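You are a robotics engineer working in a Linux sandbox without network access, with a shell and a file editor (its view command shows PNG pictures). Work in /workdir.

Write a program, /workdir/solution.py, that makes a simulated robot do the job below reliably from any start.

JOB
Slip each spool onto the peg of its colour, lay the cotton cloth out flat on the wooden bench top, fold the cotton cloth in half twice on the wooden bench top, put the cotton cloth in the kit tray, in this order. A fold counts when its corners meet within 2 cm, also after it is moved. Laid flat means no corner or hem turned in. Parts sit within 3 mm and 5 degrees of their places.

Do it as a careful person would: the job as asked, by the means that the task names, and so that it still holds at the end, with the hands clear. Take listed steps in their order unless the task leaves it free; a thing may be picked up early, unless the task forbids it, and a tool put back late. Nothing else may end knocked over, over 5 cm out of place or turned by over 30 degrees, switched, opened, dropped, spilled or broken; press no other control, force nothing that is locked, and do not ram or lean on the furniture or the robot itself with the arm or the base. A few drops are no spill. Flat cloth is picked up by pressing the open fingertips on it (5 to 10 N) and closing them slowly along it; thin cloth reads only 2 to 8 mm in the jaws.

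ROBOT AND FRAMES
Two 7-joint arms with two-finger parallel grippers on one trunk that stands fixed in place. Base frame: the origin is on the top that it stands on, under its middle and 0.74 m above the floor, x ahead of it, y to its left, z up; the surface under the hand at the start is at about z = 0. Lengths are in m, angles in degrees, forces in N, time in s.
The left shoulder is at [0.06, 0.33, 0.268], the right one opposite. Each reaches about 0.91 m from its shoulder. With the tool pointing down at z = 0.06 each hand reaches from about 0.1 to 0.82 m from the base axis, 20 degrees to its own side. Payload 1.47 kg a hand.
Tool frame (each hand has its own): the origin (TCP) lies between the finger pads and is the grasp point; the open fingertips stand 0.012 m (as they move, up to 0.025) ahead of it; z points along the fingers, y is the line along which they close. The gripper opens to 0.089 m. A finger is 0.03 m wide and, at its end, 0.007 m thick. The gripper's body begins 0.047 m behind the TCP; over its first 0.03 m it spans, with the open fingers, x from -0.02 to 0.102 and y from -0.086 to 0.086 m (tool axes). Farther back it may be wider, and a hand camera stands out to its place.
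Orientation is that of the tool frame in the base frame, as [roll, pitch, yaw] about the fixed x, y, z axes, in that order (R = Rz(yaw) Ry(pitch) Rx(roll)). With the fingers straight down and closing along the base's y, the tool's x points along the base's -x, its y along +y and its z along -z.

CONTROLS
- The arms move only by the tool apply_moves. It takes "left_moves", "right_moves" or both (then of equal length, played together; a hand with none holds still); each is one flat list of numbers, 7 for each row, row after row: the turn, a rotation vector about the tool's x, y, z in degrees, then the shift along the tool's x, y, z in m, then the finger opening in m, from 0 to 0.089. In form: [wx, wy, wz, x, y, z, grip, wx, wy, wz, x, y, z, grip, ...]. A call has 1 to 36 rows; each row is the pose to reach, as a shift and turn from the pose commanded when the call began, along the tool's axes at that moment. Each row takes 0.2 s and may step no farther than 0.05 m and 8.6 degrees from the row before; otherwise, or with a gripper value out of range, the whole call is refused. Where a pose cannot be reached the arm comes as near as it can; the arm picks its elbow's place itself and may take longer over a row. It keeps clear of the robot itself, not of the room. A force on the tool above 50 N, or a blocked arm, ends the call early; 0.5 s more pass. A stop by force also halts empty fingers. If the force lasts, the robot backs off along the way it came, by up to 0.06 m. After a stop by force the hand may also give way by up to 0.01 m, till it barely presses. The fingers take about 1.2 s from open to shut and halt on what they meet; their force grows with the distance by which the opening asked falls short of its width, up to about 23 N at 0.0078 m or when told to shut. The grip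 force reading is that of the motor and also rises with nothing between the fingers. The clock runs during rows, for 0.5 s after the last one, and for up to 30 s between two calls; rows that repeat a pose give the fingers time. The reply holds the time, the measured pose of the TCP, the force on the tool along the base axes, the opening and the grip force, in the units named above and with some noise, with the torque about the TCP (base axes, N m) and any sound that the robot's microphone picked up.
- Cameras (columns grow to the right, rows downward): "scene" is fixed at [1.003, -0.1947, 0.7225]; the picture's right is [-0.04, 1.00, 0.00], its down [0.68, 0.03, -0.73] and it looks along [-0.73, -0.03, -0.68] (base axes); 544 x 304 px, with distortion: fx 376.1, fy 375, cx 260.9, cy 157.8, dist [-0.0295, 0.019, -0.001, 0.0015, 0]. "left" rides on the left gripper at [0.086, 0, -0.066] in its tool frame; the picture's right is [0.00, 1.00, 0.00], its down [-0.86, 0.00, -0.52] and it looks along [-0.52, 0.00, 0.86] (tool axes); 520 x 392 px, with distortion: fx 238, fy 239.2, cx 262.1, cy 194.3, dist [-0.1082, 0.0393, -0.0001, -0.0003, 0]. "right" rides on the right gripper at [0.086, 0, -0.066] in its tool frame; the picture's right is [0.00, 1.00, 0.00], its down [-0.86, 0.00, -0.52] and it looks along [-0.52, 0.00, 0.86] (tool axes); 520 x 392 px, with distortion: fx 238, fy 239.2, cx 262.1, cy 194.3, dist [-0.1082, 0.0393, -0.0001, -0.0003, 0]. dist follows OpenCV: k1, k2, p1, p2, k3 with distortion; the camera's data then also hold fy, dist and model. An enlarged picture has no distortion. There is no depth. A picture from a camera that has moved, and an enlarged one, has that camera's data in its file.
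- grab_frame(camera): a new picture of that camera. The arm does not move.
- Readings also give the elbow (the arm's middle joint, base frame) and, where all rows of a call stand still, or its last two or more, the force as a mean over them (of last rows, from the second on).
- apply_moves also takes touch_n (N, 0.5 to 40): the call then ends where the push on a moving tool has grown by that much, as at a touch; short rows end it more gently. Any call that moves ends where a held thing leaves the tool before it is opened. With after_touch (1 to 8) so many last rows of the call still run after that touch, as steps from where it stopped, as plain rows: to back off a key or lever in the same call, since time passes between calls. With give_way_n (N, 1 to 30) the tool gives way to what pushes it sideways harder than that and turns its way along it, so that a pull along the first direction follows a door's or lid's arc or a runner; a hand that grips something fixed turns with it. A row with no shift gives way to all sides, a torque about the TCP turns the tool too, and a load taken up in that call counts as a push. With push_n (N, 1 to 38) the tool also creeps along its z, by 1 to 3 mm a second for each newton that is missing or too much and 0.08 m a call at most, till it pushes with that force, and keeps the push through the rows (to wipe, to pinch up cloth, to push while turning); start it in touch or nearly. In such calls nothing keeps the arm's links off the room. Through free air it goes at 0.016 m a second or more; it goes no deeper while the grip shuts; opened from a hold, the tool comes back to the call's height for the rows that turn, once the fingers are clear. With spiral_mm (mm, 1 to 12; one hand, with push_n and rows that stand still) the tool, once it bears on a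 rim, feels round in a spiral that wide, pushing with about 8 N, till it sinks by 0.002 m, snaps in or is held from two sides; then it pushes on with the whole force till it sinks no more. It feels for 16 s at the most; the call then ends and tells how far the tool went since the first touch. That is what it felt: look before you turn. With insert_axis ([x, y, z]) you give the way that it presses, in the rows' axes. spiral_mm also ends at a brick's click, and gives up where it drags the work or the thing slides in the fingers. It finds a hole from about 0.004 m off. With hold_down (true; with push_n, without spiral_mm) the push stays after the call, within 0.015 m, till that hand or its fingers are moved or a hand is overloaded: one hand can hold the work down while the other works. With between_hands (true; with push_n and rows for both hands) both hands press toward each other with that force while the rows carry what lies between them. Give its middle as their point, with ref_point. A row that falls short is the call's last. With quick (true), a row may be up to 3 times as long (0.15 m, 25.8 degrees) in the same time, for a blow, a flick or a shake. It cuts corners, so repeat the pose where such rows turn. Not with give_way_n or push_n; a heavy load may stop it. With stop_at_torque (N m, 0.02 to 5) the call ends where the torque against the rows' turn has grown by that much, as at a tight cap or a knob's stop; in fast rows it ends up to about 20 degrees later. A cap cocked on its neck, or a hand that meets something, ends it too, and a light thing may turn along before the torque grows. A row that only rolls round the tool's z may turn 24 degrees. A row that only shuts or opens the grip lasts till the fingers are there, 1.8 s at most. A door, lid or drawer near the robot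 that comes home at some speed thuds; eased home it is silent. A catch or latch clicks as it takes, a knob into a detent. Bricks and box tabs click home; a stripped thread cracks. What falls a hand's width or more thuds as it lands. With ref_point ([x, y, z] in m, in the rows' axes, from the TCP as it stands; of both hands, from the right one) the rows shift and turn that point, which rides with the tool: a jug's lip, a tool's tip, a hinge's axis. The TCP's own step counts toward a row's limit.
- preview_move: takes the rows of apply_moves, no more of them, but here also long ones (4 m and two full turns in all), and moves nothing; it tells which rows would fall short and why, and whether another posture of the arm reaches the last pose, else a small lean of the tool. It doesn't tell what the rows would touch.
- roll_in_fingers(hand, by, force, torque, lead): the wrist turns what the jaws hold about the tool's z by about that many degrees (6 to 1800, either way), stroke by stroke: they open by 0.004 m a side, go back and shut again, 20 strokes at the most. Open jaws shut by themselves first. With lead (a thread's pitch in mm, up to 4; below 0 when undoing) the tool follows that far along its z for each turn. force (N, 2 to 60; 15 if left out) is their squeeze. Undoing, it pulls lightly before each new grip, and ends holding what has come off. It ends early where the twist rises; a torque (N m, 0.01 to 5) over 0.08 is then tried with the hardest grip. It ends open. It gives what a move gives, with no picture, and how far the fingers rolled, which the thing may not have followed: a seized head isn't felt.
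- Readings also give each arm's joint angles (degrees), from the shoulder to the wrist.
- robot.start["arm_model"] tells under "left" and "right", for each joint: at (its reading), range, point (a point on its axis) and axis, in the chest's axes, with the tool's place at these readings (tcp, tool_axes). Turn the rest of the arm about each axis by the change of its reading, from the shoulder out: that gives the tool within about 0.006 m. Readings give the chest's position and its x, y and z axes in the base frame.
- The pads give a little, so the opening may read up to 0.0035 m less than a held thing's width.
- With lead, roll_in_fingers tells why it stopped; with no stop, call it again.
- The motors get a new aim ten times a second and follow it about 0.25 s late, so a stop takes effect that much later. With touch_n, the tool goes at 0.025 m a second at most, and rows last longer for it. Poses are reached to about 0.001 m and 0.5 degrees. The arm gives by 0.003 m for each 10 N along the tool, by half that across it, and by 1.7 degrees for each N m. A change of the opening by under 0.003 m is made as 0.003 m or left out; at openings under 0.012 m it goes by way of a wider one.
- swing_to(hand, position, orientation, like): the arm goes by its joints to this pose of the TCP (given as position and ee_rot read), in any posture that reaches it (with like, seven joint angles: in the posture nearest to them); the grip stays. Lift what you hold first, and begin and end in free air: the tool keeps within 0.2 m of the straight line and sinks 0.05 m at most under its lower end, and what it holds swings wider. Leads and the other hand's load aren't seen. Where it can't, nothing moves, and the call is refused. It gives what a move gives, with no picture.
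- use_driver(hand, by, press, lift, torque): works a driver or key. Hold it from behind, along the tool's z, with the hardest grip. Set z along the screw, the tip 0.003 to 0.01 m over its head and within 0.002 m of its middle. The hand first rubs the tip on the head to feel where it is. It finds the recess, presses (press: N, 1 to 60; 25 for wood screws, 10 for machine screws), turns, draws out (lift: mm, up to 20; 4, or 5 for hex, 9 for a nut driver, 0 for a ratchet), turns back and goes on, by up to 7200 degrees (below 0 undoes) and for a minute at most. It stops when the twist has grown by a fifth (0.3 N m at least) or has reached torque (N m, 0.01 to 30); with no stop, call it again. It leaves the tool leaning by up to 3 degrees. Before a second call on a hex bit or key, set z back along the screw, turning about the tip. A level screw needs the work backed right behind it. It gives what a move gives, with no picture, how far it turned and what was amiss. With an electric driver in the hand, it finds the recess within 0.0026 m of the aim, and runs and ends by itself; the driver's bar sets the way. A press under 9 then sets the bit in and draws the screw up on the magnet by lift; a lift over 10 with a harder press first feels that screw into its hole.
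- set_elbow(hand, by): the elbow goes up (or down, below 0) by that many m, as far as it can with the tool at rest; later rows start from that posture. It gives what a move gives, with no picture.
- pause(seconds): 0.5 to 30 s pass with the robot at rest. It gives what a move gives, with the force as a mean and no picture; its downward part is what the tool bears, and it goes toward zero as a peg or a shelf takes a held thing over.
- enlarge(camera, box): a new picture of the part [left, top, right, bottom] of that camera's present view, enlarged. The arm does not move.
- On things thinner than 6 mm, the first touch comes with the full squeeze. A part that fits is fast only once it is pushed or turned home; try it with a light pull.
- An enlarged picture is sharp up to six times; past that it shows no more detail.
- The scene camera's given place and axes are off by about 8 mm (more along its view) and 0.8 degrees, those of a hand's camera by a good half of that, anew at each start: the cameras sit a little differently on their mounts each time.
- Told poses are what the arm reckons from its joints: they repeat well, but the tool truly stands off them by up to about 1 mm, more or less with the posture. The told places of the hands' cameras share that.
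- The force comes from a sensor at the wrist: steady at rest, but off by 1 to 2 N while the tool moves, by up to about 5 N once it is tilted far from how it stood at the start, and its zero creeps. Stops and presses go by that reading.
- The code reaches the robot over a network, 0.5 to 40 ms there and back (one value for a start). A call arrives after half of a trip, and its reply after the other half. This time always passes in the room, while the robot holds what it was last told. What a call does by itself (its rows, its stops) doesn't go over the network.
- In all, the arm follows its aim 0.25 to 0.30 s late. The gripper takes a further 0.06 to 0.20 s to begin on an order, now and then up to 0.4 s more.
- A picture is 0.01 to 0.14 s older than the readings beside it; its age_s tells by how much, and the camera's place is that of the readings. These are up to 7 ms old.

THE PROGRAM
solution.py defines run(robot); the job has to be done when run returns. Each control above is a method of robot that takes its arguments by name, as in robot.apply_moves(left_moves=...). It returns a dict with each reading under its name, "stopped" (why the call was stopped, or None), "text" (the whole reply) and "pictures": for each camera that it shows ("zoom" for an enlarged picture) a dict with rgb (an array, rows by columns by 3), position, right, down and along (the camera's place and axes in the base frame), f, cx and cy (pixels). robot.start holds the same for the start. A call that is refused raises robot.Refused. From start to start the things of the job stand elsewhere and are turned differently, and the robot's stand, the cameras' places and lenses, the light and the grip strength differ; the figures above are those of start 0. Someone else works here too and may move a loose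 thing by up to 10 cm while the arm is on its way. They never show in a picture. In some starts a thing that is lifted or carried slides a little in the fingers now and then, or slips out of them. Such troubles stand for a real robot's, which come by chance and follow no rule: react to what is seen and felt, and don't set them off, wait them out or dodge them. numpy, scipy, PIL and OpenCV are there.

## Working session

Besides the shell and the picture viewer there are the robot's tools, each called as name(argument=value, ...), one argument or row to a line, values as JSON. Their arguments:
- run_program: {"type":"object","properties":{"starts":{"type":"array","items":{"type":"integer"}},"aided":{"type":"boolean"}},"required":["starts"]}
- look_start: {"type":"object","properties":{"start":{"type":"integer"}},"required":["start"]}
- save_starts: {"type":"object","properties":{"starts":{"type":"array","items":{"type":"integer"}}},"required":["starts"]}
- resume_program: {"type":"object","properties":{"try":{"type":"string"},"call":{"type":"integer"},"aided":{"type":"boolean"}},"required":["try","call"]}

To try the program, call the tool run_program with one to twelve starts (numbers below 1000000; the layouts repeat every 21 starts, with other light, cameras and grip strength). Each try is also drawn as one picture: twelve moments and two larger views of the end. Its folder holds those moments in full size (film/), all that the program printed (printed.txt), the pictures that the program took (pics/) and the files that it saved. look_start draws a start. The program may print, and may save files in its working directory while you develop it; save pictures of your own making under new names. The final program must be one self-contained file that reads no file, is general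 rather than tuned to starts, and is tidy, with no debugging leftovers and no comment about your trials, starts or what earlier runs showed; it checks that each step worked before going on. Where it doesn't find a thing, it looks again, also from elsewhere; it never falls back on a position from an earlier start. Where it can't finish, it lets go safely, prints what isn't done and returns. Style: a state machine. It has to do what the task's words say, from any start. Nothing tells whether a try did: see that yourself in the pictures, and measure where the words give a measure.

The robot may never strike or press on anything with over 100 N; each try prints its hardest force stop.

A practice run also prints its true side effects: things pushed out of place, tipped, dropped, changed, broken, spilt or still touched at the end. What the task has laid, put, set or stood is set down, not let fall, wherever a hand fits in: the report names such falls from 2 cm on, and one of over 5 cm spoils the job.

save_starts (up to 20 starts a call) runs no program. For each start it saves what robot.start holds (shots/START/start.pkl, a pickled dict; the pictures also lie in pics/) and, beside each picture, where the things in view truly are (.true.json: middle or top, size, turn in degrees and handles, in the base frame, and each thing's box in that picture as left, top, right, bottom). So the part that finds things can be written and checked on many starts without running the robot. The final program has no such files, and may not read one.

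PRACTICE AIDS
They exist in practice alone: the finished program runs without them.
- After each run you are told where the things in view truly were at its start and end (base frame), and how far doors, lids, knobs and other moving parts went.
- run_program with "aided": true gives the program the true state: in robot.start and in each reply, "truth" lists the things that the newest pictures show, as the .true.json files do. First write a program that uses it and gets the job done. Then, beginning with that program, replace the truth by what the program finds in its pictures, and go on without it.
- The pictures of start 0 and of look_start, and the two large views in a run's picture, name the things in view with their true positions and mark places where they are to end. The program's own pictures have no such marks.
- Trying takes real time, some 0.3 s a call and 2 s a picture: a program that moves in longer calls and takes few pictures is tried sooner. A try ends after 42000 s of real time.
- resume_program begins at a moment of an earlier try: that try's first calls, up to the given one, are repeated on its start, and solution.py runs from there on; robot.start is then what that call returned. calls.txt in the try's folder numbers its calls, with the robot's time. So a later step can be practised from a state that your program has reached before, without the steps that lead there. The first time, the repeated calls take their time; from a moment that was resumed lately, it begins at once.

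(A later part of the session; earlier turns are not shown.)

```bash
cd /workdir; cat src/a_arms.py
```

```text
"""Spools onto their pegs; cloth laid flat, folded twice and put in the kit tray."""
import collections
import contextlib
import copy
import itertools

import cv2
import numpy as np
from scipy import ndimage, optimize, spatial
from scipy.spatial.transform import Rotation

HANDS = ('left', 'right')
SIDE = {'left': 1, 'right': -1}
OTHER = {'left': 'right', 'right': 'left'}
OPEN = 0.089
DOWN = np.diag([-1.0, 1.0, -1.0])


# ---------------------------------------------------------------- small geometry

def unit(v):
    v = np.asarray(v, float)
    return v / max(np.linalg.norm(v), 1e-12)


def perp(v):
    return np.array([-v[1], v[0]])


def bearing(v):
    return float(np.degrees(np.arctan2(v[1], v[0])))


def towards(angle):
    return np.array([np.cos(np.radians(angle)), np.sin(np.radians(angle))])


def wrap(angle):
    return (angle + 180.0) % 360.0 - 180.0


def dist(a, b):
    return float(np.linalg.norm(np.asarray(a) - np.asarray(b)))


def turn_between(a, b):
    return float(np.degrees(np.arccos(np.clip((np.trace(a.T @ b) - 1) / 2, -1, 1))))


def tool_axes(yaw, lean_x=0.0, lean_y=0.0):
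    """Fingers down, the hand camera looking towards `yaw`; then the fingers lean towards x and y."""
    lean, turn = Rotation.from_rotvec([[lean_y, -lean_x, 0], [0, 0, yaw]], degrees=True).as_matrix()
    return lean @ turn @ DOWN


def finger_reach(grip):
    """How far the fingertips stand ahead of the TCP at this opening."""
    return 0.0245 - 0.0125 * np.clip((grip - 0.035) / 0.054, 0, 1) ** 1.6


def fingertips(pose):
    """From the TCP to the middle between the fingertips, at the height of their lowest edge."""
    rot = tool_axes(*pose[3:6])
    return finger_reach(pose[6]) * rot[:, 2] - [0, 0, 0.012 * abs(rot[2, 0]) + (pose[6] / 2 + 0.006) * abs(rot[2, 1])]


class Trouble(Exception):
    """A step did not go as planned; the state machine looks again and decides anew."""


# ---------------------------------------------------------------- the arms

class Arm:
    """Kinematics of one arm, and its shape as a set of balls."""
    LINKS = [.065, .065, .07, .055, .055, .055, .065, .06, .05, .05, .05, .055, .05, .06]
    BODY = np.array([[0, 0, -.19, .048], [0, .04, -.165, .028], [0, .018, -.135, .04], [0, -.018, -.135, .04], [0, .022, -.09, .034],
                     [0, -.022, -.09, .034], [-.028, 0, -.11, .034], [.093, 0, -.073, .025], [.06, 0, -.1, .022]])
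    FINGERS = np.array([[i * x, j * y, z, r] for i in (1, -1) for j in (1, -1)
                        for x, y, z, r in ((.009, .003, -.006, .009), (.008, .008, -.02, .012), (.004, .014, -.038, .016), (.001, .02, -.06, .022))])
    RADII = np.r_[LINKS, BODY[:, 3], FINGERS[:, 3]]
    HAND = slice(14, None)
    LENGTH = 0.247

    def __init__(self, hand, model, chest):
        self.hand = hand
        self.at = np.array(model['at'])
        self.low, self.high = np.array(model['range']).T
        self.axis = np.array([unit(a) for a in model['axis']])
        self.point = np.array(model['point']) + chest
        self.tcp = np.array(model['tcp']) + chest
        self.tool = Rotation.from_matrix(np.array(model['tool_axes']).T).as_matrix()
        self.base = self.point[0, :2]

    def forward(self, q):
        turns = Rotation.from_rotvec(self.axis * (q - self.at)[:, None], degrees=True).as_matrix()
        rot, shift, points, axes = np.eye(3), np.zeros(3), [], []
        for turn, axis, point in zip(turns, self.axis, self.point):
            points.append(rot @ point + shift)
            axes.append(rot @ axis)
            shift = shift + rot @ (point - turn @ point)
            rot = rot @ turn
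        return np.array(points), np.array(axes), rot @ self.tcp + shift, rot @ self.tool

    def inverse(self, q, position, rot, steps=12, spare=4, free=1.0):
        """The joints that reach the pose with the least motion from q, or None. `free` is zero for joints that are to stay."""
        q = np.array(q, float)
        for _ in range(steps):
            points, axes, here, now = self.forward(q)
            error = np.r_[position - here, 0.3 * Rotation.from_matrix(rot @ now.T).as_rotvec()]
            if np.linalg.norm(error) < 5e-4:
                return q if np.all((q > self.low + spare) & (q < self.high - spare)) else None
            jac = np.vstack([np.cross(axes, position - points).T, 0.3 * axes.T]) * free
            step = np.degrees(jac.T @ np.linalg.solve(jac @ jac.T + 1e-5 * np.eye(6), error))
            q += step * min(1.0, 20 / np.abs(step).max())
        return None

    def balls(self, q, grip):
        points, axes, tcp, rot = self.forward(q)
        shoulder, upper, elbow, wrist = points[0], points[2], points[3], points[4]
        bend = wrist + axes[4] * ((elbow - wrist) @ axes[4])
        top = tcp + rot[:, 2] * ((wrist - tcp) @ rot[:, 2])
        links = [shoulder * [1, 1, 0.2], shoulder * [1, 1, 0.6], shoulder,
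                 0.67 * shoulder + 0.33 * upper, 0.33 * shoulder + 0.67 * upper, upper, elbow, bend,
                 0.75 * bend + 0.25 * wrist, 0.5 * (bend + wrist), 0.25 * bend + 0.75 * wrist, wrist, top,
                 elbow + 0.09 * SIDE[self.hand] * axes[3]]
        fingers = self.FINGERS[:, :3] + np.sign(self.FINGERS[:, :3]) * [0, grip / 2, 0] + [0, 0, finger_reach(grip)]
        hand = np.vstack([self.BODY[:, :3] * [1, SIDE[self.hand], 1], fingers])
        return np.vstack([links, tcp + hand @ rot.T])

    def azimuth(self, position):
        return bearing(position[:2] - self.base)

    def ease(self, pose, recline):
        """Leans the tool so that the arm is not stretched out, nor its upper part reclined by more than this."""
        pose = pose.copy()
        for _ in range(30):
            along = tool_axes(*pose[3:6])[:, 2]
            top = pose[:3] - self.LENGTH * along - self.point[0]
            out = unit(top[:2])
            wrist = np.array([np.linalg.norm(top[:2]), top[2]]) - 0.076 * unit([-along[2], along[:2] @ out])
            span = np.linalg.norm(wrist)
            opening = np.arccos(np.clip((span ** 2 - 0.0347) / (0.5954 * span), -1, 1))
            back = np.degrees(np.arctan2(wrist[1], wrist[0]) + opening) - 79.8
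            if span > 0.632:
                pose[4:6] += 2 * out
            elif back > recline or span < 0.146:
                pose[4:6] -= 2 * out
            else:
                break
        return pose


class Rig:
    """Moves the two arms through waypoints, after playing each path through on the arm model.

    A pose is [x, y, z, yaw, lean_x, lean_y, opening]. A waypoint is a dict of what changes:
    p (place), tip (place of the fingertips), z, by (shift), yaw, lean, grip; rows and step slow it down; ease lets the tool lean.
    """
    REAR_LIMIT = -0.175
    RACK_FRONT = 0.08
    ELBOW_SWAY = 0.14
    SWING_HEIGHT = 0.16
    POLE = np.array([[0.0, 0.0, z, r] for z, r in [(.04, .06), (.1, .06)] + [(z, .03) for z in np.arange(.15, .9, .04)]])

    def __init__(self, robot):
        self.robot = robot
        self.now = robot.start
        chest = np.array(self.now['chest position'])
        self.arm = {h: Arm(h, self.now['arm_model'][h], chest) for h in HANDS}
        self.grip = {h: min(self.width(h), OPEN) for h in HANDS}
        self.right_edge = -0.47
        self.things = self.POLE

    def call(self, control, **arguments):
        try:
            reply = getattr(self.robot, control)(**arguments)
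        except self.robot.Refused as refusal:
            raise Trouble(f'{control} was refused: {refusal}')
        if 'left_position' in reply:
            self.now = reply
        return reply

    def position(self, hand):
        return np.array(self.now[hand + '_position'], float)

    def axes(self, hand):
        return Rotation.from_euler('xyz', self.now[hand + '_ee_rot'], degrees=True).as_matrix()

    def joints(self, hand):
        return np.array(self.now[hand + '_joint angles'], float)

    def force(self, hand):
        return np.array(self.now[hand + '_force'], float)

    def width(self, hand):
        return self.now[hand + '_width']

    def squeeze(self, hand):
        return self.now[hand + '_gripper_force']

    def pose(self, hand):
        rot = self.axes(hand)
        lean = unit(rot[:2, 2]) * np.degrees(np.arccos(np.clip(-rot[2, 2], -1, 1)))
        upright = DOWN @ tool_axes(0, *lean).T @ rot @ DOWN
        return np.array([*self.position(hand), bearing(upright[:, 0]), *lean, self.grip[hand]])

    def state(self):
        return {h: (self.pose(h), self.joints(h)) for h in HANDS}

    def _next_pose(self, hand, pose, way, recline):
        arm, goal = self.arm[hand], pose.copy()
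        aim = np.add(way.get('p', way.get('tip', goal[:3])), way.get('by', 0.0))
        aim[2] = way.get('z', aim[2])
        goal[4:6] = way.get('lean', goal[4:6])
        goal[6] = way.get('grip', goal[6])
        goal[3] += wrap(way.get('yaw', goal[3]) - goal[3])
        for _ in range(2 if way.get('ease') else 0):
            goal[:3] = aim - ('tip' in way) * fingertips(goal)
            goal = arm.ease(goal, recline)
        goal[:3] = aim - ('tip' in way) * fingertips(goal)
        return goal

    def pose_at(self, hand, way, recline=29):
        """The pose at a waypoint, whatever the pose before it."""
        return self._next_pose(hand, np.r_[self.pose(hand)[:4], 0, 0, self.grip[hand]], way, recline)

    def gap(self, balls):
        """How far the arms are from each other, from the pole, from the wall and rack behind them and from swaying out."""
        radii = Arm.RADII
        gaps = [(spatial.distance.cdist(balls['left'], balls['right']) - radii[:, None] - radii).min()]
        beside = np.maximum(balls['right'][:, :2] - [self.RACK_FRONT, self.right_edge - 0.015], 0)
        gaps.append((np.linalg.norm(beside, axis=1) - radii).min())
        for own in balls.values():
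            gaps.append((own[:, 0] - radii).min() - self.REAR_LIMIT)
            gaps.append(self.ELBOW_SWAY - abs((own[5, :2] - own[2, :2]) @ perp(unit(own[11, :2] - own[2, :2]))))
            gaps.append((spatial.distance.cdist(own, self.things[:, :3]) - radii[:, None] - self.things[:, 3]).min())
            gaps.append((np.linalg.norm(own[Arm.HAND, None] - own[:3], axis=2) - radii[Arm.HAND, None] - radii[:3]).min() + 0.015)
        return min(gaps)

    def plan(self, ways, state=None, margin=1.0):
        """Rows for the hands and the state after them, or None if the path cannot be followed safely.

        Paths are chosen with a full margin, so that small errors in the state do not bar them later.
        """
        ways = {h: [w] if isinstance(w, dict) else w for h, w in ways.items()}
        eased = any(way.get('ease') for own in ways.values() for way in own)
        for recline in (29, 21, 12) if eased else (29,):
            planned = self._play(ways, dict(state or self.state()), recline, margin)
            if planned:
                return planned
        return None

    def _play(self, ways, state, recline, margin, step=0.047, turn=7.7):
        balls = {h: self.arm[h].balls(state[h][1], state[h][0][6]) for h in HANDS}
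        least = min(0.0, self.gap(balls) - 0.004) - 0.006 * (1 - margin)
        rows = {h: [] for h in ways}
        for index in range(max(map(len, ways.values()))):
            legs, count = {}, 1
            for hand, own in ways.items():
                way = own[index] if index < len(own) else {}
                pose = state[hand][0]
                change = self._next_pose(hand, pose, way, recline) - pose
                swept = 10 * turn_between(*(tool_axes(*(pose + t * change)[3:6]) for t in (0.45, 0.55)))
                count = max(count, way.get('rows', 1), int(np.ceil(swept / turn)),
                            int(np.ceil(np.linalg.norm(change[:3]) / way.get('step', step))))
                legs[hand] = pose, change
            for k in range(1, count + 1):
                for hand, (pose, change) in legs.items():
                    row = pose + change * k / count
                    rows[hand].append(row)
                    if k % 2 == 0 or k == count:
                        q = self.arm[hand].inverse(state[hand][1], row[:3], tool_axes(*row[3:6]), spare=4 * margin)
                        if q is None:
                            return None
                        state[hand] = row, q
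                        balls[hand] = self.arm[hand].balls(q, row[6])
                if (k % 2 == 0 or k == count) and self.gap(balls) < least:
                    return None
        return rows, state

    def can(self, *stages, state=None):
        """The state after these stages of waypoints, or None."""
        state = state or self.state()
        for ways in stages:
            planned = self.plan(ways, state)
            if planned is None:
                return None
            state = planned[1]
        return state

    def move(self, ways, **options):
        """Follows the waypoints. Returns why the motion was stopped, or None."""
        planned = self.plan(ways) or self.plan(ways, margin=0.0)
        if planned is None:
            raise Trouble('no safe path')
        rows = planned[0]
        for first in range(0, len(next(iter(rows.values()))), 36):
            moves = {}
            for hand, own in rows.items():
                rot, here, flat = self.axes(hand), self.position(hand), []
                for row in own[first:first + 36]:
                    flat += [*Rotation.from_matrix(rot.T @ tool_axes(*row[3:6])).as_rotvec(degrees=True),
                             *(rot.T @ (row[:3] - here)), np.clip(row[6], 0, OPEN)]
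                moves[hand + '_moves'] = [round(float(x), 5) for x in flat]
            stopped = self.call('apply_moves', **moves, **options)['stopped']
            for hand in rows:
                asked = moves[hand + '_moves'][-1]
                self.grip[hand] = min(self.width(hand), OPEN) if stopped and asked > 0.01 else asked
            if stopped:
                return stopped
            if 'push_n' not in options:
                for hand, own in rows.items():
                    if dist(self.position(hand), own[first:first + 36][-1][:3]) > 0.015:
                        return 'the arm fell short'
        return None

    def go(self, ways, **options):
        stopped = self.move(ways, **options)
        if stopped:
            raise Trouble(stopped)

    def posture(self, hand, pose):
        """Joints for the pose with the elbow up, or None."""
        arm = self.arm[hand]
        wrist = pose[:3] - Arm.LENGTH * tool_axes(*pose[3:6])[:, 2]
        azimuth = arm.azimuth(wrist)
        q = [-SIDE[hand] * azimuth, -15, 0, 125, 0, 65, 0]
        for share in np.linspace(1, 0, 1 + int(np.linalg.norm(pose[4:6]) / 25), endpoint=False)[::-1]:
            rot = tool_axes(azimuth + 180, *(share * pose[4:6]))
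            q = arm.inverse(q, wrist + Arm.LENGTH * rot[:, 2], rot, steps=25, free=np.arange(7) != 2)
            if q is None:
                return None
        q[6] = wrap(q[6] + SIDE[hand] * (pose[3] - azimuth - 180))
        return q if abs(q[6]) < arm.high[6] - 4 else None

    def gap_in(self, state):
        return self.gap({h: self.arm[h].balls(q, pose[6]) for h, (pose, q) in state.items()})

    def stance(self, ways):
        """The state with the hands at these waypoints and the elbows up, or None if that is not safe."""
        for recline in (29, 21, 12) if any(way.get('ease') for way in ways.values()) else (29,):
            state = self.state()
            for hand, way in ways.items():
                pose = self.pose_at(hand, way, recline)
                state[hand] = pose, self.posture(hand, pose)
            if all(q is not None for _, q in state.values()) and self.gap_in(state) >= 0:
                return state
        return None

    def _swung(self, swings, state):
        """The state after these swings, given as (hand, pose, joints), or None if one of them is not safe."""
        state = dict(state)
        least = min(0.0, self.gap_in(state) - 0.004)
        for hand, pose, last in swings:
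            first = state[hand][1]
            for share in np.linspace(0.1, 1, 10):
                state[hand] = pose, first + share * (last - first)
                if self.gap_in(state) < least:
                    return None
        return state

    def swing(self, hand, pose, q):
        orientation = Rotation.from_matrix(tool_axes(*pose[3:6])).as_euler('xyz', degrees=True)
        reply = self.call('swing_to', hand=hand, position=pose[:3].tolist(), orientation=orientation.tolist(), like=q.tolist())
        if reply['stopped']:
            raise Trouble(reply['stopped'])

    def _lifts(self, hands, z):
        """Stages that take those of the hands up that are lower than z, and the state after them."""
        stages, state = [], self.state()
        for hand in hands:
            if state[hand][0][2] < z - 0.01:
                outward = 0.04 * towards(self.arm[hand].azimuth(state[hand][0]))
                for more in ({}, dict(lean=(0, 0)), dict(by=[*-outward, 0]), dict(by=[*outward, 0])):
                    stage = {hand: dict(z=z, ease=True, **more)}
                    after = self.can(stage, state=state)
                    if after:
                        stages, state = stages + [stage], after
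                        break
        return stages, state

    def rise(self, hands, z):
        for stage in self._lifts(hands, z)[0]:
            self.go(stage)

    def reach(self, ways, *stages):
        """Takes empty hands through free air to these waypoints, elbows up, if the stages can follow. Returns whether it did."""
        goal = self.stance(ways)
        if not goal or not self.can(*stages, state=goal):
            return False
        final = {h: dict(p=goal[h][0][:3], yaw=goal[h][0][3], lean=goal[h][0][4:6], grip=goal[h][0][6]) for h in ways}
        after = self.can(final)
        if not (after and all(np.abs(after[h][1] - goal[h][1]).max() < 14 for h in ways) and self.can(*stages, state=after)):
            route = self._route(final, stages)
            if route is None:
                return False
            self.rise(final, self.SWING_HEIGHT)
            for swing in route:
                self.swing(*swing)
        final = {h: way for h, way in final.items() if dist(self.position(h), way['p']) > 0.003 or abs(self.grip[h] - way['grip']) > 0.002
                 or turn_between(self.axes(h), tool_axes(way['yaw'], *way['lean'])) > 2}
        if final:
            self.go(final)
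        return True

    def _route(self, final, stages):
        """Swings that end near these waypoints, if need be by way of a roomy pose in front of the arm, or None."""
        state = self._lifts(final, self.SWING_HEIGHT)[1]
        roomy = {h: np.array([0.52, 0.33 * SIDE[h], 0.28, 180, 0, 0, self.grip[h]]) for h in final}
        for back in (0.0, 0.06, -0.06):
            near = self.stance({h: dict(way, by=[*(-back * towards(self.arm[h].azimuth(way['p']))), 0], z=max(way['p'][2], self.SWING_HEIGHT),
                                        ease=way['p'][2] < self.SWING_HEIGHT) for h, way in final.items()})
            if not near or not self.can(final, *stages, state=near):
                continue
            moving = [h for h in final if np.abs(state[h][1] - near[h][1]).max() > 3]
            for count, order in itertools.product(range(len(moving) + 1), itertools.permutations(moving)):
                for detour in itertools.permutations(moving, count):
                    route = [(h, roomy[h], self.posture(h, roomy[h])) for h in detour] + [(h, *near[h]) for h in order]
                    if self._swung(route, state):
                        return route
        return None
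```

```bash
cd /workdir; cat src/b_sight.py src/c_kit.py
```

```text
# ---------------------------------------------------------------- pictures

class View:
    """A picture with the place of its camera. Its colours are scaled so that the bench's wood is (1, 1, 1).

    `fix` is the mounting error of the camera: a shift and a rotation vector in the frame of the tool.
    """

    def __init__(self, picture, tool, wood, fix=np.zeros(6)):
        self.picture, self.tool, self.wood = picture, tool, wood
        self.rgb = ((picture['rgb'] + 4.0) / wood).astype(np.float32)
        turn = tool @ Rotation.from_rotvec(fix[3:]).as_matrix() @ tool.T
        self.position = np.array(picture['position']) + tool @ fix[:3]
        self.axes = turn @ np.array([picture['right'], picture['down'], picture['along']], float).T
        self.matrix = np.array([[picture['f'], 0, picture['cx']], [0, picture.get('fy', picture['f']), picture['cy']], [0, 0, 1.0]])
        self.lens = np.array(picture.get('dist', np.zeros(5)), float)

    def placed(self, position, axes):
        other = copy.copy(self)
        other.position, other.axes = position, axes
        return other

    def refixed(self, fix):
        plain = np.array([self.picture[k] for k in ('right', 'down', 'along')], float).T
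        return self.placed(self.picture['position'] + self.tool @ fix[:3],
                           self.tool @ Rotation.from_rotvec(fix[3:]).as_matrix() @ self.tool.T @ plain)

    def project(self, points):
        seen = (np.asarray(points, float) - self.position) @ self.axes
        flat = seen[..., :2] / np.maximum(seen[..., 2:], 1e-3)
        x, y = np.moveaxis(np.clip(flat, -2, 2), -1, 0)
        k1, k2, p1, p2, k3 = self.lens
        r2 = x * x + y * y
        gain = 1 + r2 * (k1 + r2 * (k2 + r2 * k3))
        bent = np.stack([x * gain + 2 * p1 * x * y + p2 * (r2 + 2 * x * x), y * gain + p1 * (r2 + 2 * y * y) + 2 * p2 * x * y], -1)
        return bent * self.matrix.diagonal()[:2] + self.matrix[:2, 2]

    def ground(self, pixels):
        flat = cv2.undistortPoints(np.asarray(pixels, float).reshape(-1, 1, 2), self.matrix, self.lens)[:, 0]
        rays = np.c_[flat, np.ones(len(flat))] @ self.axes.T
        return self.position[:2] - rays[:, :2] * self.position[2] / np.minimum(rays[:, 2:], -1e-3)

    def middle(self):
        return self.ground([self.matrix[0, 2], 0.7 * self.matrix[1, 2]])[0]

    def sample(self, places, z):
        """The colours at these places (rows by columns by 2) and heights, and which of them are in the picture."""
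        pixels = self.project(np.dstack([places, np.broadcast_to(z, places.shape[:2])])).astype(np.float32)
        inside = np.all((pixels > 2) & (pixels < np.array(self.rgb.shape[1::-1]) - 3), axis=-1)
        rgb = cv2.remap(self.rgb, pixels[..., 0], pixels[..., 1], cv2.INTER_CUBIC)
        return np.where(inside[..., None], np.maximum(rgb, 0.02), np.float32(1)), inside


class Chart:
    """A raster over the bench: columns run along `heading`, rows along the direction 90 degrees to its left."""

    def __init__(self, centre, half, step, heading=0.0):
        self.centre, self.step = np.array(centre[:2], float), step
        self.axes = np.array([towards(heading), towards(heading + 90)])
        self.middle = np.round(np.broadcast_to(half, 2) / step)
        columns, rows = np.meshgrid(*(np.arange(2 * m + 1) for m in self.middle))
        self.points = self.place(np.stack([columns, rows], -1))

    def place(self, pixels):
        return self.centre + (np.asarray(pixels) - self.middle) * self.step @ self.axes

    def pixel(self, points):
        return (np.asarray(points) - self.centre) @ self.axes.T / self.step + self.middle

    def read(self, image, points):
        return ndimage.map_coordinates(image.astype(np.float32), np.moveaxis(self.pixel(points), -1, 0)[::-1], order=1)

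    def ring_mean(self, image, inner, outer):
        span = np.arange(-int(outer / self.step), int(outer / self.step) + 1) * self.step
        radius = np.hypot(span, span[:, None])
        ring = (radius >= inner) & (radius <= outer)
        return cv2.filter2D(image.astype(np.float32), -1, ring / ring.sum())

    def peaks(self, score, least, apart):
        best = (score > least) & (score == ndimage.maximum_filter(score, 2 * int(apart / self.step) + 1))
        found = []
        for point in self.points[best][np.argsort(-score[best])]:
            if all(dist(point, other) > apart for other in found):
                found.append(point)
        return found


def blur(image, sigma):
    return cv2.GaussianBlur(image.astype(np.float32), (0, 0), sigma)


def disc(radius):
    return cv2.getStructuringElement(cv2.MORPH_ELLIPSE, (2 * int(radius) + 1,) * 2)


def tint(rgb):
    return np.log(rgb[..., ::2] / rgb[..., 1:2])


def off_tint(rgb, wanted):
    return np.linalg.norm(tint(rgb) - wanted, axis=-1)


def is_wood(rgb):
    return (off_tint(rgb, (0, 0)) < 0.17) & (rgb[..., 1] > 0.4)


def wood_colour(rgb):
    """The colour of the wood in a raw picture, or None if there is too little of it."""
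    red, green, blue = np.moveaxis(blur(rgb, 1.5), -1, 0)
    wood = (red > 1.12 * blue) & (red > 1.02 * green) & (red < 1.5 * green) & (blue > 0.5 * red) & (red > 70) & (red < 250)
    return np.median(rgb[wood], axis=0) + 4.0 if wood.mean() > 0.2 else None


def wood_grain(chart, view):
    """The fine pattern of the wood as seen on the bench's plane, and where there is wood."""
    rgb, inside = view.sample(chart.points, 0.0)
    wood = cv2.erode((inside & is_wood(blur(rgb, 1))).astype(np.uint8), disc(2)).astype(np.float32)
    light = np.log(rgb[..., 1:].mean(-1))
    grain = (blur(light, 0.8) - blur(light * wood, 4) / (blur(wood, 4) + 1e-6)) * wood
    return np.clip(grain, -0.04, 0.04), wood > 0


def match_grain(chart, first, second, reach, size=14):
    """Patches of wood seen in both pictures: their places in each, and how firmly the grain pins them down."""
    (a, in_a), (b, in_b) = first, second
    both = cv2.blur((in_a & in_b).astype(np.float32), (2 * size + 1,) * 2)
    edge, found = size + reach, []
    for row, column in itertools.product(*(range(edge, length - edge, size) for length in a.shape)):
        if both[row, column] < 0.9:
            continue
        patch = a[row - size:row + size + 1, column - size:column + size + 1]
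        score = cv2.matchTemplate(b[row - edge:row + edge + 1, column - edge:column + edge + 1], patch, cv2.TM_CCOEFF_NORMED)
        i, j = np.unravel_index(score.argmax(), score.shape)
        if score[i, j] < 0.55 or not (0 < i < 2 * reach and 0 < j < 2 * reach):
            continue
        s = score[i - 1:i + 2, j - 1:j + 2].astype(float)
        cross = (s[2, 2] + s[0, 0] - s[2, 0] - s[0, 2]) / 4
        peak = -np.array([[s[1, 0] + s[1, 2] - 2 * s[1, 1], cross], [cross, s[0, 1] + s[2, 1] - 2 * s[1, 1]]])
        if np.linalg.eigvalsh(peak)[0] > 0.005:
            shift = np.linalg.solve(peak, [(s[1, 2] - s[1, 0]) / 2, (s[2, 1] - s[0, 1]) / 2]) + [j - reach, i - reach]
            found.append(([*chart.place([column, row]), 0], [*chart.place([column, row] + shift), 0],
                          np.linalg.cholesky(peak / (1.05 - s[1, 1])) / chart.step))
    return found


def calibrate(views, chart, bare):
    """The mounting error that makes the bare wood look the same in all views of a hand camera, or None."""
    fix = np.zeros(6)
    for reach in (12, 6, 3):
        now = [view.refixed(fix) for view in views]
        grains = [(grain, wood & bare) for grain, wood in (wood_grain(chart, view) for view in now)]
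        pairs = []
        for i, j in itertools.combinations(range(len(views)), 2):
            found = match_grain(chart, grains[i], grains[j], reach)
            if found:
                here, there, firm = map(np.array, zip(*found))
                pairs.append((i, j, now[i].project(here), now[j].project(there), firm))
        if not pairs:
            return None

        def misfit(guess):
            seen = [view.refixed(guess) for view in views]
            apart = [np.einsum('ni,nij->nj', seen[i].ground(a) - seen[j].ground(b), firm).ravel() for i, j, a, b, firm in pairs]
            return np.concatenate(apart + [guess / 0.04])

        for scale in (0.2 * reach, 0.05 * reach):
            fix = optimize.least_squares(misfit, fix, loss='cauchy', f_scale=scale, x_scale=0.01, ftol=1e-5).x
    return fix if np.sum(np.abs(misfit(fix)).reshape(-1, 2).max(1) < 0.4) > 60 else None


def bench_edges(views, chart):
    """The front and the right edge of the bench: beyond them, the wood of the floor shifts from view to view."""
    alike, power = 0.0, 0.0
    for (a, in_a), (b, in_b) in itertools.combinations([wood_grain(chart, view) for view in views], 2):
        alike, power = alike + a * b, power + (a * a + b * b) / 2 * (in_a & in_b)
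    vote = np.where(power > 0, blur(alike, 2) / (blur(power, 2) + 1e-9) - 0.4, -0.02)
    front, right = vote.shape[1] - 1, 0
    for _ in range(2):
        front = np.cumsum(vote[right:].sum(0)).argmax()
        right = len(vote) - 1 - np.cumsum(vote[::-1, :front].sum(1)).argmax()
    return chart.place([front, right]) + [-0.011, 0.015]


class Eyes:
    """The two hand cameras."""

    def __init__(self, rig):
        self.rig = rig
        self.fix = {hand: np.zeros(6) for hand in HANDS}
        self.wood, self.mount = {}, {}

    def _view(self, hand, picture):
        wood = wood_colour(picture['rgb'])
        if wood is not None:
            self.wood[hand] = wood
        return View(picture, self.rig.axes(hand), self.wood.get(hand, np.array([205.0, 171.0, 140.0])), self.fix[hand])

    def wide(self, hand):
        view = self._view(hand, self.rig.call('grab_frame', camera=hand)['pictures'][hand])
        plain = view.refixed(np.zeros(6))
        self.mount[hand] = plain.placed(view.tool.T @ (plain.position - self.rig.position(hand)), view.tool.T @ plain.axes)
        return view

    def close(self, hand, centre, half, heights=(0.0,)):
        """An enlarged picture of what lies within `half` of this place."""
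        mount, tool = self.mount[hand], self.rig.axes(hand)
        camera = mount.placed(self.rig.position(hand) + tool @ mount.position, tool @ mount.axes)
        pixels = camera.project([[*(centre[:2] + half * towards(a)), z] for a in range(0, 360, 30) for z in heights])
        frame = np.array(mount.rgb.shape[1::-1])
        size = frame * np.clip((np.ptp(pixels, axis=0) / frame).max(), 0.17, 1.0)
        corner = np.clip((pixels.min(0) + pixels.max(0) - size) / 2, 0, frame - size)
        if size[0] > 0.85 * frame[0]:
            return self.wide(hand)
        box = [int(v) for v in (*corner, *(corner + size))]
        return self._view(hand, self.rig.call('enlarge', camera=hand, box=box)['pictures']['zoom'])


# ---------------------------------------------------------------- finding the tray and the spools

COLOURS = {'purple': (0.11, 0.72), 'green': (-0.62, -0.12), 'yellow': (0.01, -0.61), 'red': (0.62, 0.08)}
CREAM = (-0.1, 0.02)
TRAY_FLOOR, SPOOL_TOP = 0.006, 0.048
PEG_PITCH = 0.06


def fit_circle(chart, inner, centre, radius, slack):
    """The middle of a circle of about this radius within which `inner` is high."""
    rays = np.array([towards(a) for a in range(0, 360, 6)])
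    for reach in (slack, slack / 2):
        radii = radius + np.linspace(-reach, reach, 41)
        fall = -np.gradient(chart.read(inner, centre + rays[:, None] * radii[:, None]), axis=1)
        edge, terms = radii[fall.argmax(1)], np.c_[rays, np.ones(len(rays))]
        weight = sharp = np.clip(fall.max(1), 1e-6, np.median(fall.max(1)) + 1e-6)
        for _ in range(8):
            fit = np.linalg.lstsq(terms * weight[:, None], edge * weight, rcond=None)[0]
            weight = sharp / np.hypot(1, (terms @ fit - edge) / 0.0003)
        centre, radius = centre + fit[:2], fit[2]
    return centre


def find_spools(view, centre, half, z=SPOOL_TOP):
    """Upright spools with their top at this height: an even cream ring round a dark hole."""
    chart = Chart(centre, half, float(np.clip(half / 200, 0.0004, 0.0012)))
    rgb, inside = view.sample(chart.points, z)
    light = np.log(blur(rgb, 0.7).min(-1))
    ring = chart.ring_mean(light, 0.0075, 0.0135)
    rough = np.sqrt(np.maximum(chart.ring_mean(light ** 2, 0.0075, 0.0135) - ring ** 2, 0))
    cream = (off_tint(chart.ring_mean(rgb, 0.0075, 0.0135), CREAM) < 0.15) & (chart.ring_mean(inside, 0, 0.0135) > 0.99)
    score = np.minimum(ring - chart.ring_mean(light, 0, 0.004), 0.9) - 3 * rough
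    return [fit_circle(chart, -blur(np.exp(light), 1), point, 0.005, 0.0025) for point in chart.peaks(score * cream, 0.15, 0.02)]


def find_discs(view, centre, half):
    """The coloured discs at the feet of empty pegs, as (place, colour)."""
    chart = Chart(centre, half, float(np.clip(half / 150, 0.0005, 0.0015)))
    rgb = blur(view.sample(chart.points, TRAY_FLOOR + 0.001)[0], 1)
    found = []
    for colour, wanted in COLOURS.items():
        match = off_tint(rgb, wanted) < 0.3
        score = chart.ring_mean(match, 0, 0.018) - chart.ring_mean(match, 0.024, 0.03)
        for point in chart.peaks(score, 0.72, 0.03):
            found.append((fit_circle(chart, tint(rgb) @ unit(wanted), point, 0.021, 0.004), colour))
    return found


def twine_colour(view, spot):
    """The colour on the side of an upright spool that faces the camera, or None."""
    facing = bearing(view.position[:2] - spot)
    around = np.array([[spot + 0.014 * towards(facing + a) for a in range(-50, 51, 5)]] * 12)
    rgb = view.sample(around, np.linspace(TRAY_FLOOR + 0.006, SPOOL_TOP - 0.01, 12)[:, None])[0]
    shares = {colour: np.mean(off_tint(rgb, wanted) < 0.33) for colour, wanted in COLOURS.items()}
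    colour = max(shares, key=shares.get)
    return colour if shares[colour] > 0.3 else None


class Tray:
    """The kit tray, placed by its row of pegs. `across` points from the pegs to the large compartment."""

    def __init__(self, pegs, colours, across):
        self.pegs, self.colours = dict(zip(colours, pegs)), colours
        self.along = unit(pegs[-1] - pegs[0])
        self.across = perp(self.along) * np.sign(perp(self.along) @ across)
        self.row = np.mean(pegs, axis=0)
        self.centre = self.row + 0.1275 * self.across
        self.bay = self.row + 0.159 * self.across
        self.filled, self.loose = [], []

    def distance(self, points):
        """How far these points are outside the tray."""
        local = np.abs((np.asarray(points) - self.centre) @ np.array([self.along, self.across]).T)
        return np.linalg.norm(np.maximum(local - [0.131, 0.161], 0), axis=-1)

    def balls(self):
        """The rim and the spools on their pegs, as rows of place and radius."""
        corners = self.centre + np.array([[1, 1], [-1, 1], [-1, -1], [1, -1]]) * [0.127, 0.157] @ [self.along, self.across]
        rim = np.vstack([np.linspace(a, b, 24, endpoint=False) for a, b in zip(corners, np.roll(corners, 1, axis=0))])
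        return np.array([[*point, 0.012, 0.013] for point in rim] + [[*peg, 0.036, 0.02] for peg in self.pegs.values()])


def find_tray(view, centre, half, before=None):
    """The tray with its filled pegs and loose spools, or None. `before` tells the colours of pegs that are covered."""
    spools = find_spools(view, centre, half)
    marks = [(point, colour) for point, colour in find_discs(view, centre, half) if all(dist(point, s) > 0.012 for s in spools)]
    marks += [(point, None) for point in spools if before]
    best, most = None, 2.5
    for ((a, _), (b, _)), (i, j) in itertools.product(itertools.permutations(marks, 2), itertools.combinations(range(4), 2)):
        if abs(dist(a, b) - (j - i) * PEG_PITCH) > 0.01:
            continue
        slots = a + np.outer(np.arange(4) - i, (b - a) / (j - i))
        hits = {k: mark for k, slot in enumerate(slots) for mark in marks if dist(mark[0], slot) < 0.007}
        colours = before.colours if before else [colour for _, colour in hits.values()]
        if len(set(colours)) < 4 or any(colour not in (None, colours[k]) for k, (_, colour) in hits.items()):
            continue
        step, first = np.polyfit(list(hits), [point for point, _ in hits.values()], 1)
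        pegs = first + np.outer(np.arange(4) - 1.5, unit(step) * PEG_PITCH) + 1.5 * step
        loose = [s for s in spools if np.linalg.norm(pegs - s, axis=1).min() > 0.007]
        if before:
            side = perp(step) * np.sign(perp(before.along) @ before.across)
            worth = len(hits) - dist(pegs, list(before.pegs.values()))
        else:
            side, worth = sum((s - first for s in loose), np.zeros(2)), len(hits) * bool(loose)
        if worth > most:
            best, most = Tray(pegs, colours, side), worth
            best.filled, best.loose = [colours[k] for k, (_, colour) in hits.items() if colour is None], loose
    return best
```

```bash
cd /workdir; cat src/d_outline.py src/e_bench.py src/f_spools.py
```

```text
# ---------------------------------------------------------------- finding the cloth

BLUE = (-0.35, 0.62)
SIZE = 0.355
STRIPE_PITCH = 0.0236

Corner = collections.namedtuple('Corner', 'place index inward onward clean')
Corner.__doc__ = """A point of the outline, with the directions of the outline before and after it, both leading away from it."""


def fit_line(points):
    """A point and a direction; strays count little."""
    line = cv2.fitLine((points * 1000).astype(np.float32), cv2.DIST_FAIR, 1.0, 0.01, 0.01).ravel().astype(float)
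    return line[2:] / 1000, line[:2] * np.sign(line[:2] @ (points[-1] - points[0]) + 1e-12)


def crossing(first, second):
    (a, u), (b, v) = first, second
    return a + u * ((b - a) @ perp(v)) / (u @ perp(v))


def cloth_mask(chart, view):
    """Where blue cloth and its white stripes are, and where the picture shows nothing of the bench."""
    rgb, inside = view.sample(chart.points, 0.003)
    rgb = blur(rgb, 0.6)
    red, blue = np.moveaxis(tint(rgb), -1, 0)
    dyed = cv2.morphologyEx(((blue - red > 0.68) & (red < -0.15) & (blue > 0.35)).astype(np.uint8), cv2.MORPH_OPEN, disc(1))
    black = cv2.morphologyEx(((rgb[..., 2] < 0.45) & (dyed == 0)).astype(np.uint8), cv2.MORPH_OPEN, disc(0.004 / chart.step))
    near = cv2.dilate(dyed, disc(0.014 / chart.step)) > 0
    mask = near & (blue - red > 0.3) & (red < -0.08) & (blue > 0.1) & (black == 0)
    return rgb, cv2.morphologyEx(mask.astype(np.uint8), cv2.MORPH_OPEN, disc(1)), ~inside | (black > 0)


class Cloth:
    """The cloth as seen from above: its outline (anticlockwise, a point each millimetre) and the run of its stripes."""

    def __init__(self, view, centre, half):
        self.view, self.chart = view, Chart(centre, half, max(0.001, half / 350))
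        rgb, mask, hidden = cloth_mask(self.chart, view)
        contours = cv2.findContours(mask, cv2.RETR_EXTERNAL, cv2.CHAIN_APPROX_NONE)[0]
        contour = max(contours, key=cv2.contourArea, default=np.zeros((1, 1, 2), np.int32))
        self.area = cv2.contourArea(contour) * self.chart.step ** 2
        if self.area < 0.001:
            raise Trouble('the cloth is not in view')
        self.mask = cv2.drawContours(np.zeros_like(mask), [contour], -1, 1, -1)
        self.centre = self.chart.points[self.mask > 0].mean(0)
        line = ndimage.gaussian_filter1d(self.chart.place(contour[::-1, 0]), 1.2, axis=0, mode='wrap')
        run = np.r_[0, np.cumsum(np.linalg.norm(np.diff(line, axis=0), axis=1))]
        self.outline = np.array([np.interp(np.arange(0, run[-1], 0.001), run, axis) for axis in line.T]).T
        hidden = cv2.dilate(np.pad(hidden[1:-1, 1:-1], 1, constant_values=True).astype(np.uint8), disc(4))
        self.cut = self.chart.read(hidden, self.outline) > 0
        self.white = blur(np.log(rgb[..., 0] / rgb[..., 2]), 0.8)
        down, right = np.gradient(self.white)
        core = cv2.erode(self.mask, disc(0.0055 / self.chart.step))
        self.flow = np.array([down ** 2 - right ** 2, -2 * down * right, down ** 2 + right ** 2]) * core

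    def along(self, first, last):
        return self.outline[np.arange(first, last, np.sign(last - first)) % len(self.outline)]

    def stripes(self, centre, radius):
        """The direction of the stripes near this place, and how well they agree on it (0 to 1)."""
        near = cv2.circle(np.zeros_like(self.mask), np.round(self.chart.pixel(centre)).astype(int), int(radius / self.chart.step), 1, -1)
        flow = self.flow[:, near > 0].sum(1)
        return towards(bearing(flow) / 2), np.hypot(*flow[:2]) / (flow[2] + 1e-9)

    def corners(self):
        """The points where the outline turns. A clean one is square, with straight edges and stripes along one of them."""
        before, after = (np.roll(self.outline, k, axis=0) - self.outline for k in (20, -20))
        angle = np.degrees(np.arctan2(after[:, 0] * before[:, 1] - after[:, 1] * before[:, 0], np.sum(after * before, axis=1))) % 360
        found = []
        for i in np.flatnonzero((angle < 140) & (angle == ndimage.minimum_filter1d(angle, 31, mode='wrap'))):
            if self.cut[np.arange(i - 25, i + 25) % len(self.cut)].any():
                continue
            arms = [self.along(i + 5 * way, i + 42 * way) for way in (-1, 1)]
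            lines = [fit_line(arm) for arm in arms]
            (_, inward), (_, onward) = lines
            crooked = max(np.std((arm - point) @ perp(way)) for arm, (point, way) in zip(arms, lines))
            run, even = self.stripes(self.outline[i] + 0.022 * (inward + onward), 0.02)
            askew = min(abs(run @ inward), abs(run @ onward))
            clean = even * np.exp(-(inward @ onward / 0.35) ** 2 - (crooked / 0.002) ** 2 - (askew / 0.35) ** 2)
            place = crossing(*lines) if clean > 0.4 else self.outline[i]
            found.append(Corner(place, i, inward, onward, float(clean)))
        return found

    def hems(self):
        """Pairs of corners that may end one hem across the stripes, the likeliest first, as (worth, first, second)."""
        count = len(self.outline)
        tangent = np.roll(self.outline, -5, axis=0) - np.roll(self.outline, 5, axis=0)
        doubled = 2 * np.arctan2(tangent[:, 1], tangent[:, 0])
        flow = [self.chart.read(blur(part, 0.005 / self.chart.step), self.outline) for part in self.flow]
        square = -(flow[0] * np.cos(doubled) + flow[1] * np.sin(doubled)) / (flow[2] + 1e-9)
        found = []
        for a, b in itertools.permutations(self.corners(), 2):
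            arc = np.arange(a.index, a.index + (b.index - a.index) % count) % count
            if dist(a.place, b.place) < 0.11:
                continue
            worth = np.sum(square[arc] + 0.2) / 355 - max(len(arc) - 380, 0) / 100
            for corner, hem in ((a, a.onward), (b, b.inward)):
                run = self.stripes(corner.place + 0.022 * (corner.inward + corner.onward), 0.02)[0]
                worth += corner.clean * (0.5 if abs(run @ hem) < 0.7 else 0.15)
            found.append((worth, a, b))
        return sorted(found, key=lambda pair: -pair[0])

    def frame(self):
        """The four straight edges nearest to the outline: their crossings (anticlockwise), and how far the outline falls short of each."""
        box = cv2.boxPoints(cv2.minAreaRect((self.outline * 1000).astype(np.float32))) / 1000
        nearest = sorted(np.linalg.norm(self.outline - corner, axis=1).argmin() for corner in box)
        lines = []
        for first, last in zip(nearest, nearest[1:] + [nearest[0] + len(self.outline)]):
            if last - first < 40:
                return None
            lines.append(fit_line(self.along(first + 10, last - 10)))
        if any(abs(lines[k - 1][1] @ lines[k][1]) > 0.5 for k in range(4)):
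            return None
        corners = np.array([crossing(lines[k - 1], lines[k]) for k in range(4)])
        return corners, np.array([np.linalg.norm(self.outline - corner, axis=1).min() for corner in corners])

    def rectangle(self, short, long, gap):
        """The corners (anticlockwise), if the cloth fills a rectangle whose shorter and longer sides lie in these ranges."""
        frame = self.frame()
        if frame is None or self.cut.any():
            return None
        corners, gaps = frame
        sides = np.sort(np.linalg.norm(corners - np.roll(corners, 1, axis=0), axis=1))
        fits = short[0] <= sides[0] and sides[1] <= short[1] and long[0] <= sides[2] and sides[3] <= long[1]
        filled = self.area / cv2.contourArea(corners.astype(np.float32))
        return corners if fits and gaps.max() <= gap and filled > 0.95 else None


def stripe_crest(view, place, across):
    """How far the middle of the nearest white stripe lies from this place, in the direction `across`."""
    chart = Chart(place, [0.04, 0.013], 0.001, bearing(across))
    rgb = view.sample(chart.points, 0.005)[0]
    white = np.log(rgb[..., 0] / rgb[..., 2]).mean(0)
    weight = np.hanning(len(white))
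    offsets = (np.arange(len(white)) - chart.middle[0]) * chart.step
    wave = np.sum(weight * (white - np.average(white, weights=weight)) * np.exp(2j * np.pi * offsets / STRIPE_PITCH))
    return np.angle(wave) * STRIPE_PITCH / (2 * np.pi)


# ---------------------------------------------------------------- the workplace

class Workplace:
    """The bench, the tray and the cloth as last seen, and the ways to look at them."""
    SURVEY = [(0.45, 0.4, 0.28, -70, 0), (0.45, 0.28, 0.4, 0, 12), (0.48, 0.18, 0.28, 70, 0), (0.5, 0.16, 0.17, 40, 0)]

    def __init__(self, rig):
        self.rig, self.eyes = rig, Eyes(rig)
        self.front = self.tray = self.cloth_at = None

    def tour(self, poses, aside=0.0):
        """Pictures from both hands at each of these mirrored poses."""
        views = {hand: [] for hand in HANDS}
        for x, y, z, turn, lean in poses:
            if self.rig.reach({h: dict(p=[x + aside, (y + aside) * SIDE[h], z], yaw=180 + turn * SIDE[h], lean=(lean, 0), grip=OPEN, ease=True)
                               for h in HANDS}):
                for hand in HANDS:
                    views[hand].append(self.eyes.wide(hand))
        return views

    def survey(self, aside):
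        """Finds the tray, the cloth and the edges of the bench, and how the hand cameras sit on their mounts."""
        views = self.tour(self.SURVEY, aside)
        self.tray = self._any_tray(views['left'] + views['right'])
        for hand in HANDS:
            chart = Chart([0.42, 0.3 * SIDE[hand]], [0.3, 0.55], 0.002)
            fix = calibrate(views[hand], chart, self.tray.distance(chart.points) > 0.03)
            if fix is None:
                raise Trouble(f'the {hand} camera sees too little bare wood')
            self.eyes.fix[hand] = fix
            views[hand] = [view.refixed(fix) for view in views[hand]]
        self.front, self.rig.right_edge = bench_edges(views['right'], Chart([0.5, -0.5], [0.25, 0.5], 0.002))
        self.cloth_at = self._any_cloth(views['right'] + views['left'])

    def _any_tray(self, views):
        """The tray from these views, or else from a better look at where they show its coloured discs."""
        def better():
            discs = [point for view in views for point, _ in find_discs(view, view.middle(), 0.35)]
            for turn in (0, 35, -35) if discs else ():
                yield self.look(np.median(discs, axis=0), 0.3, turn=turn)

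        for view in itertools.chain(sorted(views, key=lambda view: -view.position[2])[:4], better()):
            tray = find_tray(view, view.middle(), 0.35, self.tray)
            if tray:
                return tray
        raise Trouble('the tray is not in view')

    def _any_cloth(self, views):
        seen = []
        for view in views:
            with contextlib.suppress(Trouble):
                seen.append(Cloth(view, view.middle(), 0.5))
        if not seen:
            raise Trouble('the cloth is not in view')
        return max(seen, key=lambda cloth: cloth.area).centre

    def room(self, points):
        """How far these points are inside the free part of the bench top."""
        points = np.asarray(points)
        posts = [np.linalg.norm(points - post, axis=-1) - 0.075 for post in [arm.base for arm in self.rig.arm.values()] + [(0, 0)]]
        return np.min([self.front - points[..., 0], points[..., 1] - self.rig.right_edge, self.tray.distance(points) - 0.004, *posts], axis=0)

    def strain(self, hand, points, near=0.24, far=0.66):
        """How far these points are outside the ring in which the hand works easily."""
        radius = np.linalg.norm(points - self.rig.arm[hand].base, axis=-1)
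        return np.maximum(near - radius, 0) + np.maximum(radius - far, 0)

    def stations(self, back, ahead, half, headings, cost):
        """Places and headings at which a strip from `back` to `ahead` lies on the free bench, the cheapest first."""
        centres = Chart([0.42, -0.15], [0.16, 0.4], 0.01).points.reshape(-1, 2)
        strip = np.array(list(itertools.product(np.linspace(back, ahead, 7), np.linspace(-half, half, 7))))
        found = []
        for heading in headings:
            room = self.room(centres[:, None] + strip @ [towards(heading), towards(heading + 90)]).min(1)
            costs = np.where(room < 0, np.inf, cost(centres, heading) + 2 * np.maximum(0.025 - room, 0))
            for _ in range(3):
                best = costs.argmin()
                if np.isfinite(costs[best]):
                    found.append((costs[best], centres[best], heading))
                costs[np.linalg.norm(centres - centres[best], axis=1) < 0.035] = np.inf
        return [station[1:] for station in sorted(found, key=lambda station: station[0])]

    def parked(self, hand, azimuth=5):
        heading = SIDE[hand] * azimuth
        return dict(p=[*(self.rig.arm[hand].base + 0.42 * towards(heading)), 0.27], yaw=heading + 180, grip=OPEN)

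    def alone(self, hand, way, *stages):
        """Takes one hand to this waypoint and parks the other clear of it and of the stages after it. Returns whether it did."""
        return any(self.rig.reach({hand: way, OTHER[hand]: self.parked(OTHER[hand], azimuth)}, *stages) for azimuth in (5, 30, 55))

    def look(self, centre, half, heading=None, turn=0, hand=None, grip=OPEN):
        """A picture from above of what lies within `half` of this place, square to `heading` if that is given."""
        hands = [hand] if hand else HANDS if centre[1] > 0.05 else HANDS[::-1]
        height = np.clip(half / 0.46, 0.25, 0.53)
        for hand, shift in itertools.product(hands, (0, 0.04, -0.04, 0.08, -0.08, 0.12, -0.12, 0.16, -0.16, 0.2, -0.2, 0.25, -0.25)):
            yaw = self.rig.arm[hand].azimuth(centre) + 180 + turn
            if heading is not None:
                yaw += (heading - yaw + 45) % 90 - 45
            lean = (np.degrees(np.arctan2(shift, height)) - 17) * towards(yaw)
            tcp = [*(centre - shift * towards(yaw)), height] - tool_axes(yaw, *lean) @ self.eyes.mount[hand].position
            if self.alone(hand, dict(p=tcp, yaw=yaw, lean=lean, grip=grip)):
                return self.eyes.close(hand, centre, half)
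        raise Trouble('no place to look from')

    def see_tray(self, hand=None, grip=OPEN):
        for half, turn in ((0.2, 0), (0.3, 35), (0.3, -35)):
            view = self.look(self.tray.centre, half, turn=turn, hand=hand, grip=grip)
            tray = find_tray(view, self.tray.centre, half + 0.05, self.tray)
            if tray:
                self.tray = tray
                return view
        raise Trouble('the tray is not in view')

    def see_cloth(self, half=0.25, heading=None):
        """The cloth from above; where a part of it is out of sight, from elsewhere too."""
        seen = []
        for turn in (0, 0, 40, -40):
            try:
                seen.append(Cloth(self.look(self.cloth_at, half, heading, turn), self.cloth_at, half + 0.1))
            except Trouble:
                self.cloth_at, heading = self._any_cloth(sum(self.tour(self.SURVEY[:3]).values(), [])), None
                continue
            self.cloth_at, half, heading = seen[-1].centre, min(half + 0.06, 0.3), None
            if not seen[-1].cut.any():
                return seen[-1]
        if not seen:
            raise Trouble('the cloth is not in view')
        return max(seen, key=lambda cloth: cloth.area)


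# ---------------------------------------------------------------- putting spools on pegs

class Spools:
    """Heights here are those of the middle of the finger pads."""
    LOOK, CARRY, OVER_PEG, HOLD = 0.135, 0.104, 0.09, 0.04
    SEATED = 0.06
    JAWS = 0.056
    TILTS = range(0, 33, 4)

    def __init__(self, rig, place):
        self.rig, self.place, self.eyes = rig, place, place.eyes
        self.hand = min(HANDS, key=lambda h: dist(rig.arm[h].base, place.tray.centre))

    def way(self, spot, z, tilt, **more):
        """The pads over this spot, with the fingers tilted towards the arm's base."""
        azimuth = self.rig.arm[self.hand].azimuth(spot)
        lean = -tilt * towards(azimuth)
        return dict(p=[*spot, z] - 0.012 * tool_axes(azimuth + 180, *lean)[:, 2], yaw=azimuth + 180, lean=lean, **more)

    def height(self):
        return self.rig.position(self.hand)[2] + 0.012 * self.rig.axes(self.hand)[2, 2]

    def tilt_for(self, *spots):
        """The least tilt with which the hand can go down at each of these spots in turn."""
        for tilt in self.TILTS:
            if self.rig.can({self.hand: [self.way(spot, z, tilt) for spot in spots for z in (self.CARRY, self.HOLD, self.CARRY + 0.01)]}):
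                return tilt
        raise Trouble('a spool or its peg is out of reach')

    def holds(self):
        return self.rig.grip[self.hand] < 0.01 and 0.026 < self.rig.width(self.hand) < 0.04

    def mount(self, spot):
        """Takes the spool that stands at about this spot to the peg of its colour."""
        rig, hand = self.rig, self.hand
        if not any(self.place.alone(hand, self.way(spot, self.LOOK, tilt, grip=self.JAWS)) for tilt in self.TILTS):
            raise Trouble('a spool is out of reach')
        view = self.eyes.close(hand, spot, 0.035, (TRAY_FLOOR, SPOOL_TOP))
        spot = min(find_spools(view, spot, 0.035), key=lambda seen: dist(seen, spot), default=None)
        colour = None if spot is None else twine_colour(view, spot)
        if colour is None:
            raise Trouble('the spool is not where it was')
        tilt = self.tilt_for(spot, self.place.tray.pegs[colour])
        rig.go({hand: [self.way(spot, self.CARRY, tilt), self.way(spot, 0.068, tilt, step=0.02)]})
        rig.go({hand: self.way(spot, self.HOLD, tilt, step=0.005)}, touch_n=7)
        rig.move({hand: dict(grip=0.0)})
        try:
            self.deliver(colour, tilt)
        except Trouble:
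            self.put_down(tilt)
            raise
        rig.move({hand: dict(grip=0.045)})
        rig.go({hand: dict(z=self.CARRY + 0.012)})

    def deliver(self, colour, tilt):
        rig, hand = self.rig, self.hand
        for _ in range(3):
            if not self.holds():
                raise Trouble('no spool in the fingers')
            peg = self.place.tray.pegs[colour]
            rig.go({hand: [dict(z=max(rig.position(hand)[2], self.CARRY + 0.012)), self.way(peg, self.CARRY, tilt)]})
            view = self.eyes.close(hand, peg, 0.04, (TRAY_FLOOR,))
            found = [seen for seen, own in find_discs(view, peg, 0.05) if own == colour]
            if not found:
                self.place.see_tray(hand, grip=0.0)
            elif self.slip_on(found[0], tilt):
                return
        raise Trouble('the spool does not go onto its peg')

    def slip_on(self, peg, tilt):
        rig, hand = self.rig, self.hand
        rig.go({hand: [self.way(peg, self.CARRY - 0.004, tilt), dict(rows=2)]})
        for force in (3, 9):
            if self.height() > self.SEATED:
                rig.move({hand: dict(z=0.05, step=0.004)}, touch_n=force)
        if self.height() > self.SEATED and self.holds():
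            rig.move({hand: dict(rows=4)}, push_n=8, spiral_mm=5, insert_axis=(-rig.axes(hand)[2]).tolist())
        if self.HOLD + 0.004 < self.height() < 0.079:
            rig.move({hand: dict(z=0.05, step=0.004)}, touch_n=6)
        return self.holds() and self.height() < self.SEATED

    def put_down(self, tilt):
        """Stands a spool that is still in the fingers on a free part of the tray's floor."""
        rig, hand, tray = self.rig, self.hand, self.place.tray
        if self.holds():
            spots = [tray.bay + 0.07 * (i * tray.along + j * tray.across) for i, j in itertools.product((-1, 0, 1), repeat=2)]
            spots.sort(key=lambda spot: -min([dist(spot, other) for other in tray.loose], default=0))
            for spot in spots:
                ways = [dict(z=max(rig.position(hand)[2], self.CARRY + 0.012)), self.way(spot, self.CARRY, tilt)]
                if rig.can({hand: ways}, {hand: dict(z=0.045)}):
                    rig.move({hand: ways})
                    break
            rig.move({hand: dict(z=0.045, step=0.005)}, touch_n=3)
        rig.move({hand: dict(grip=self.JAWS)})
```

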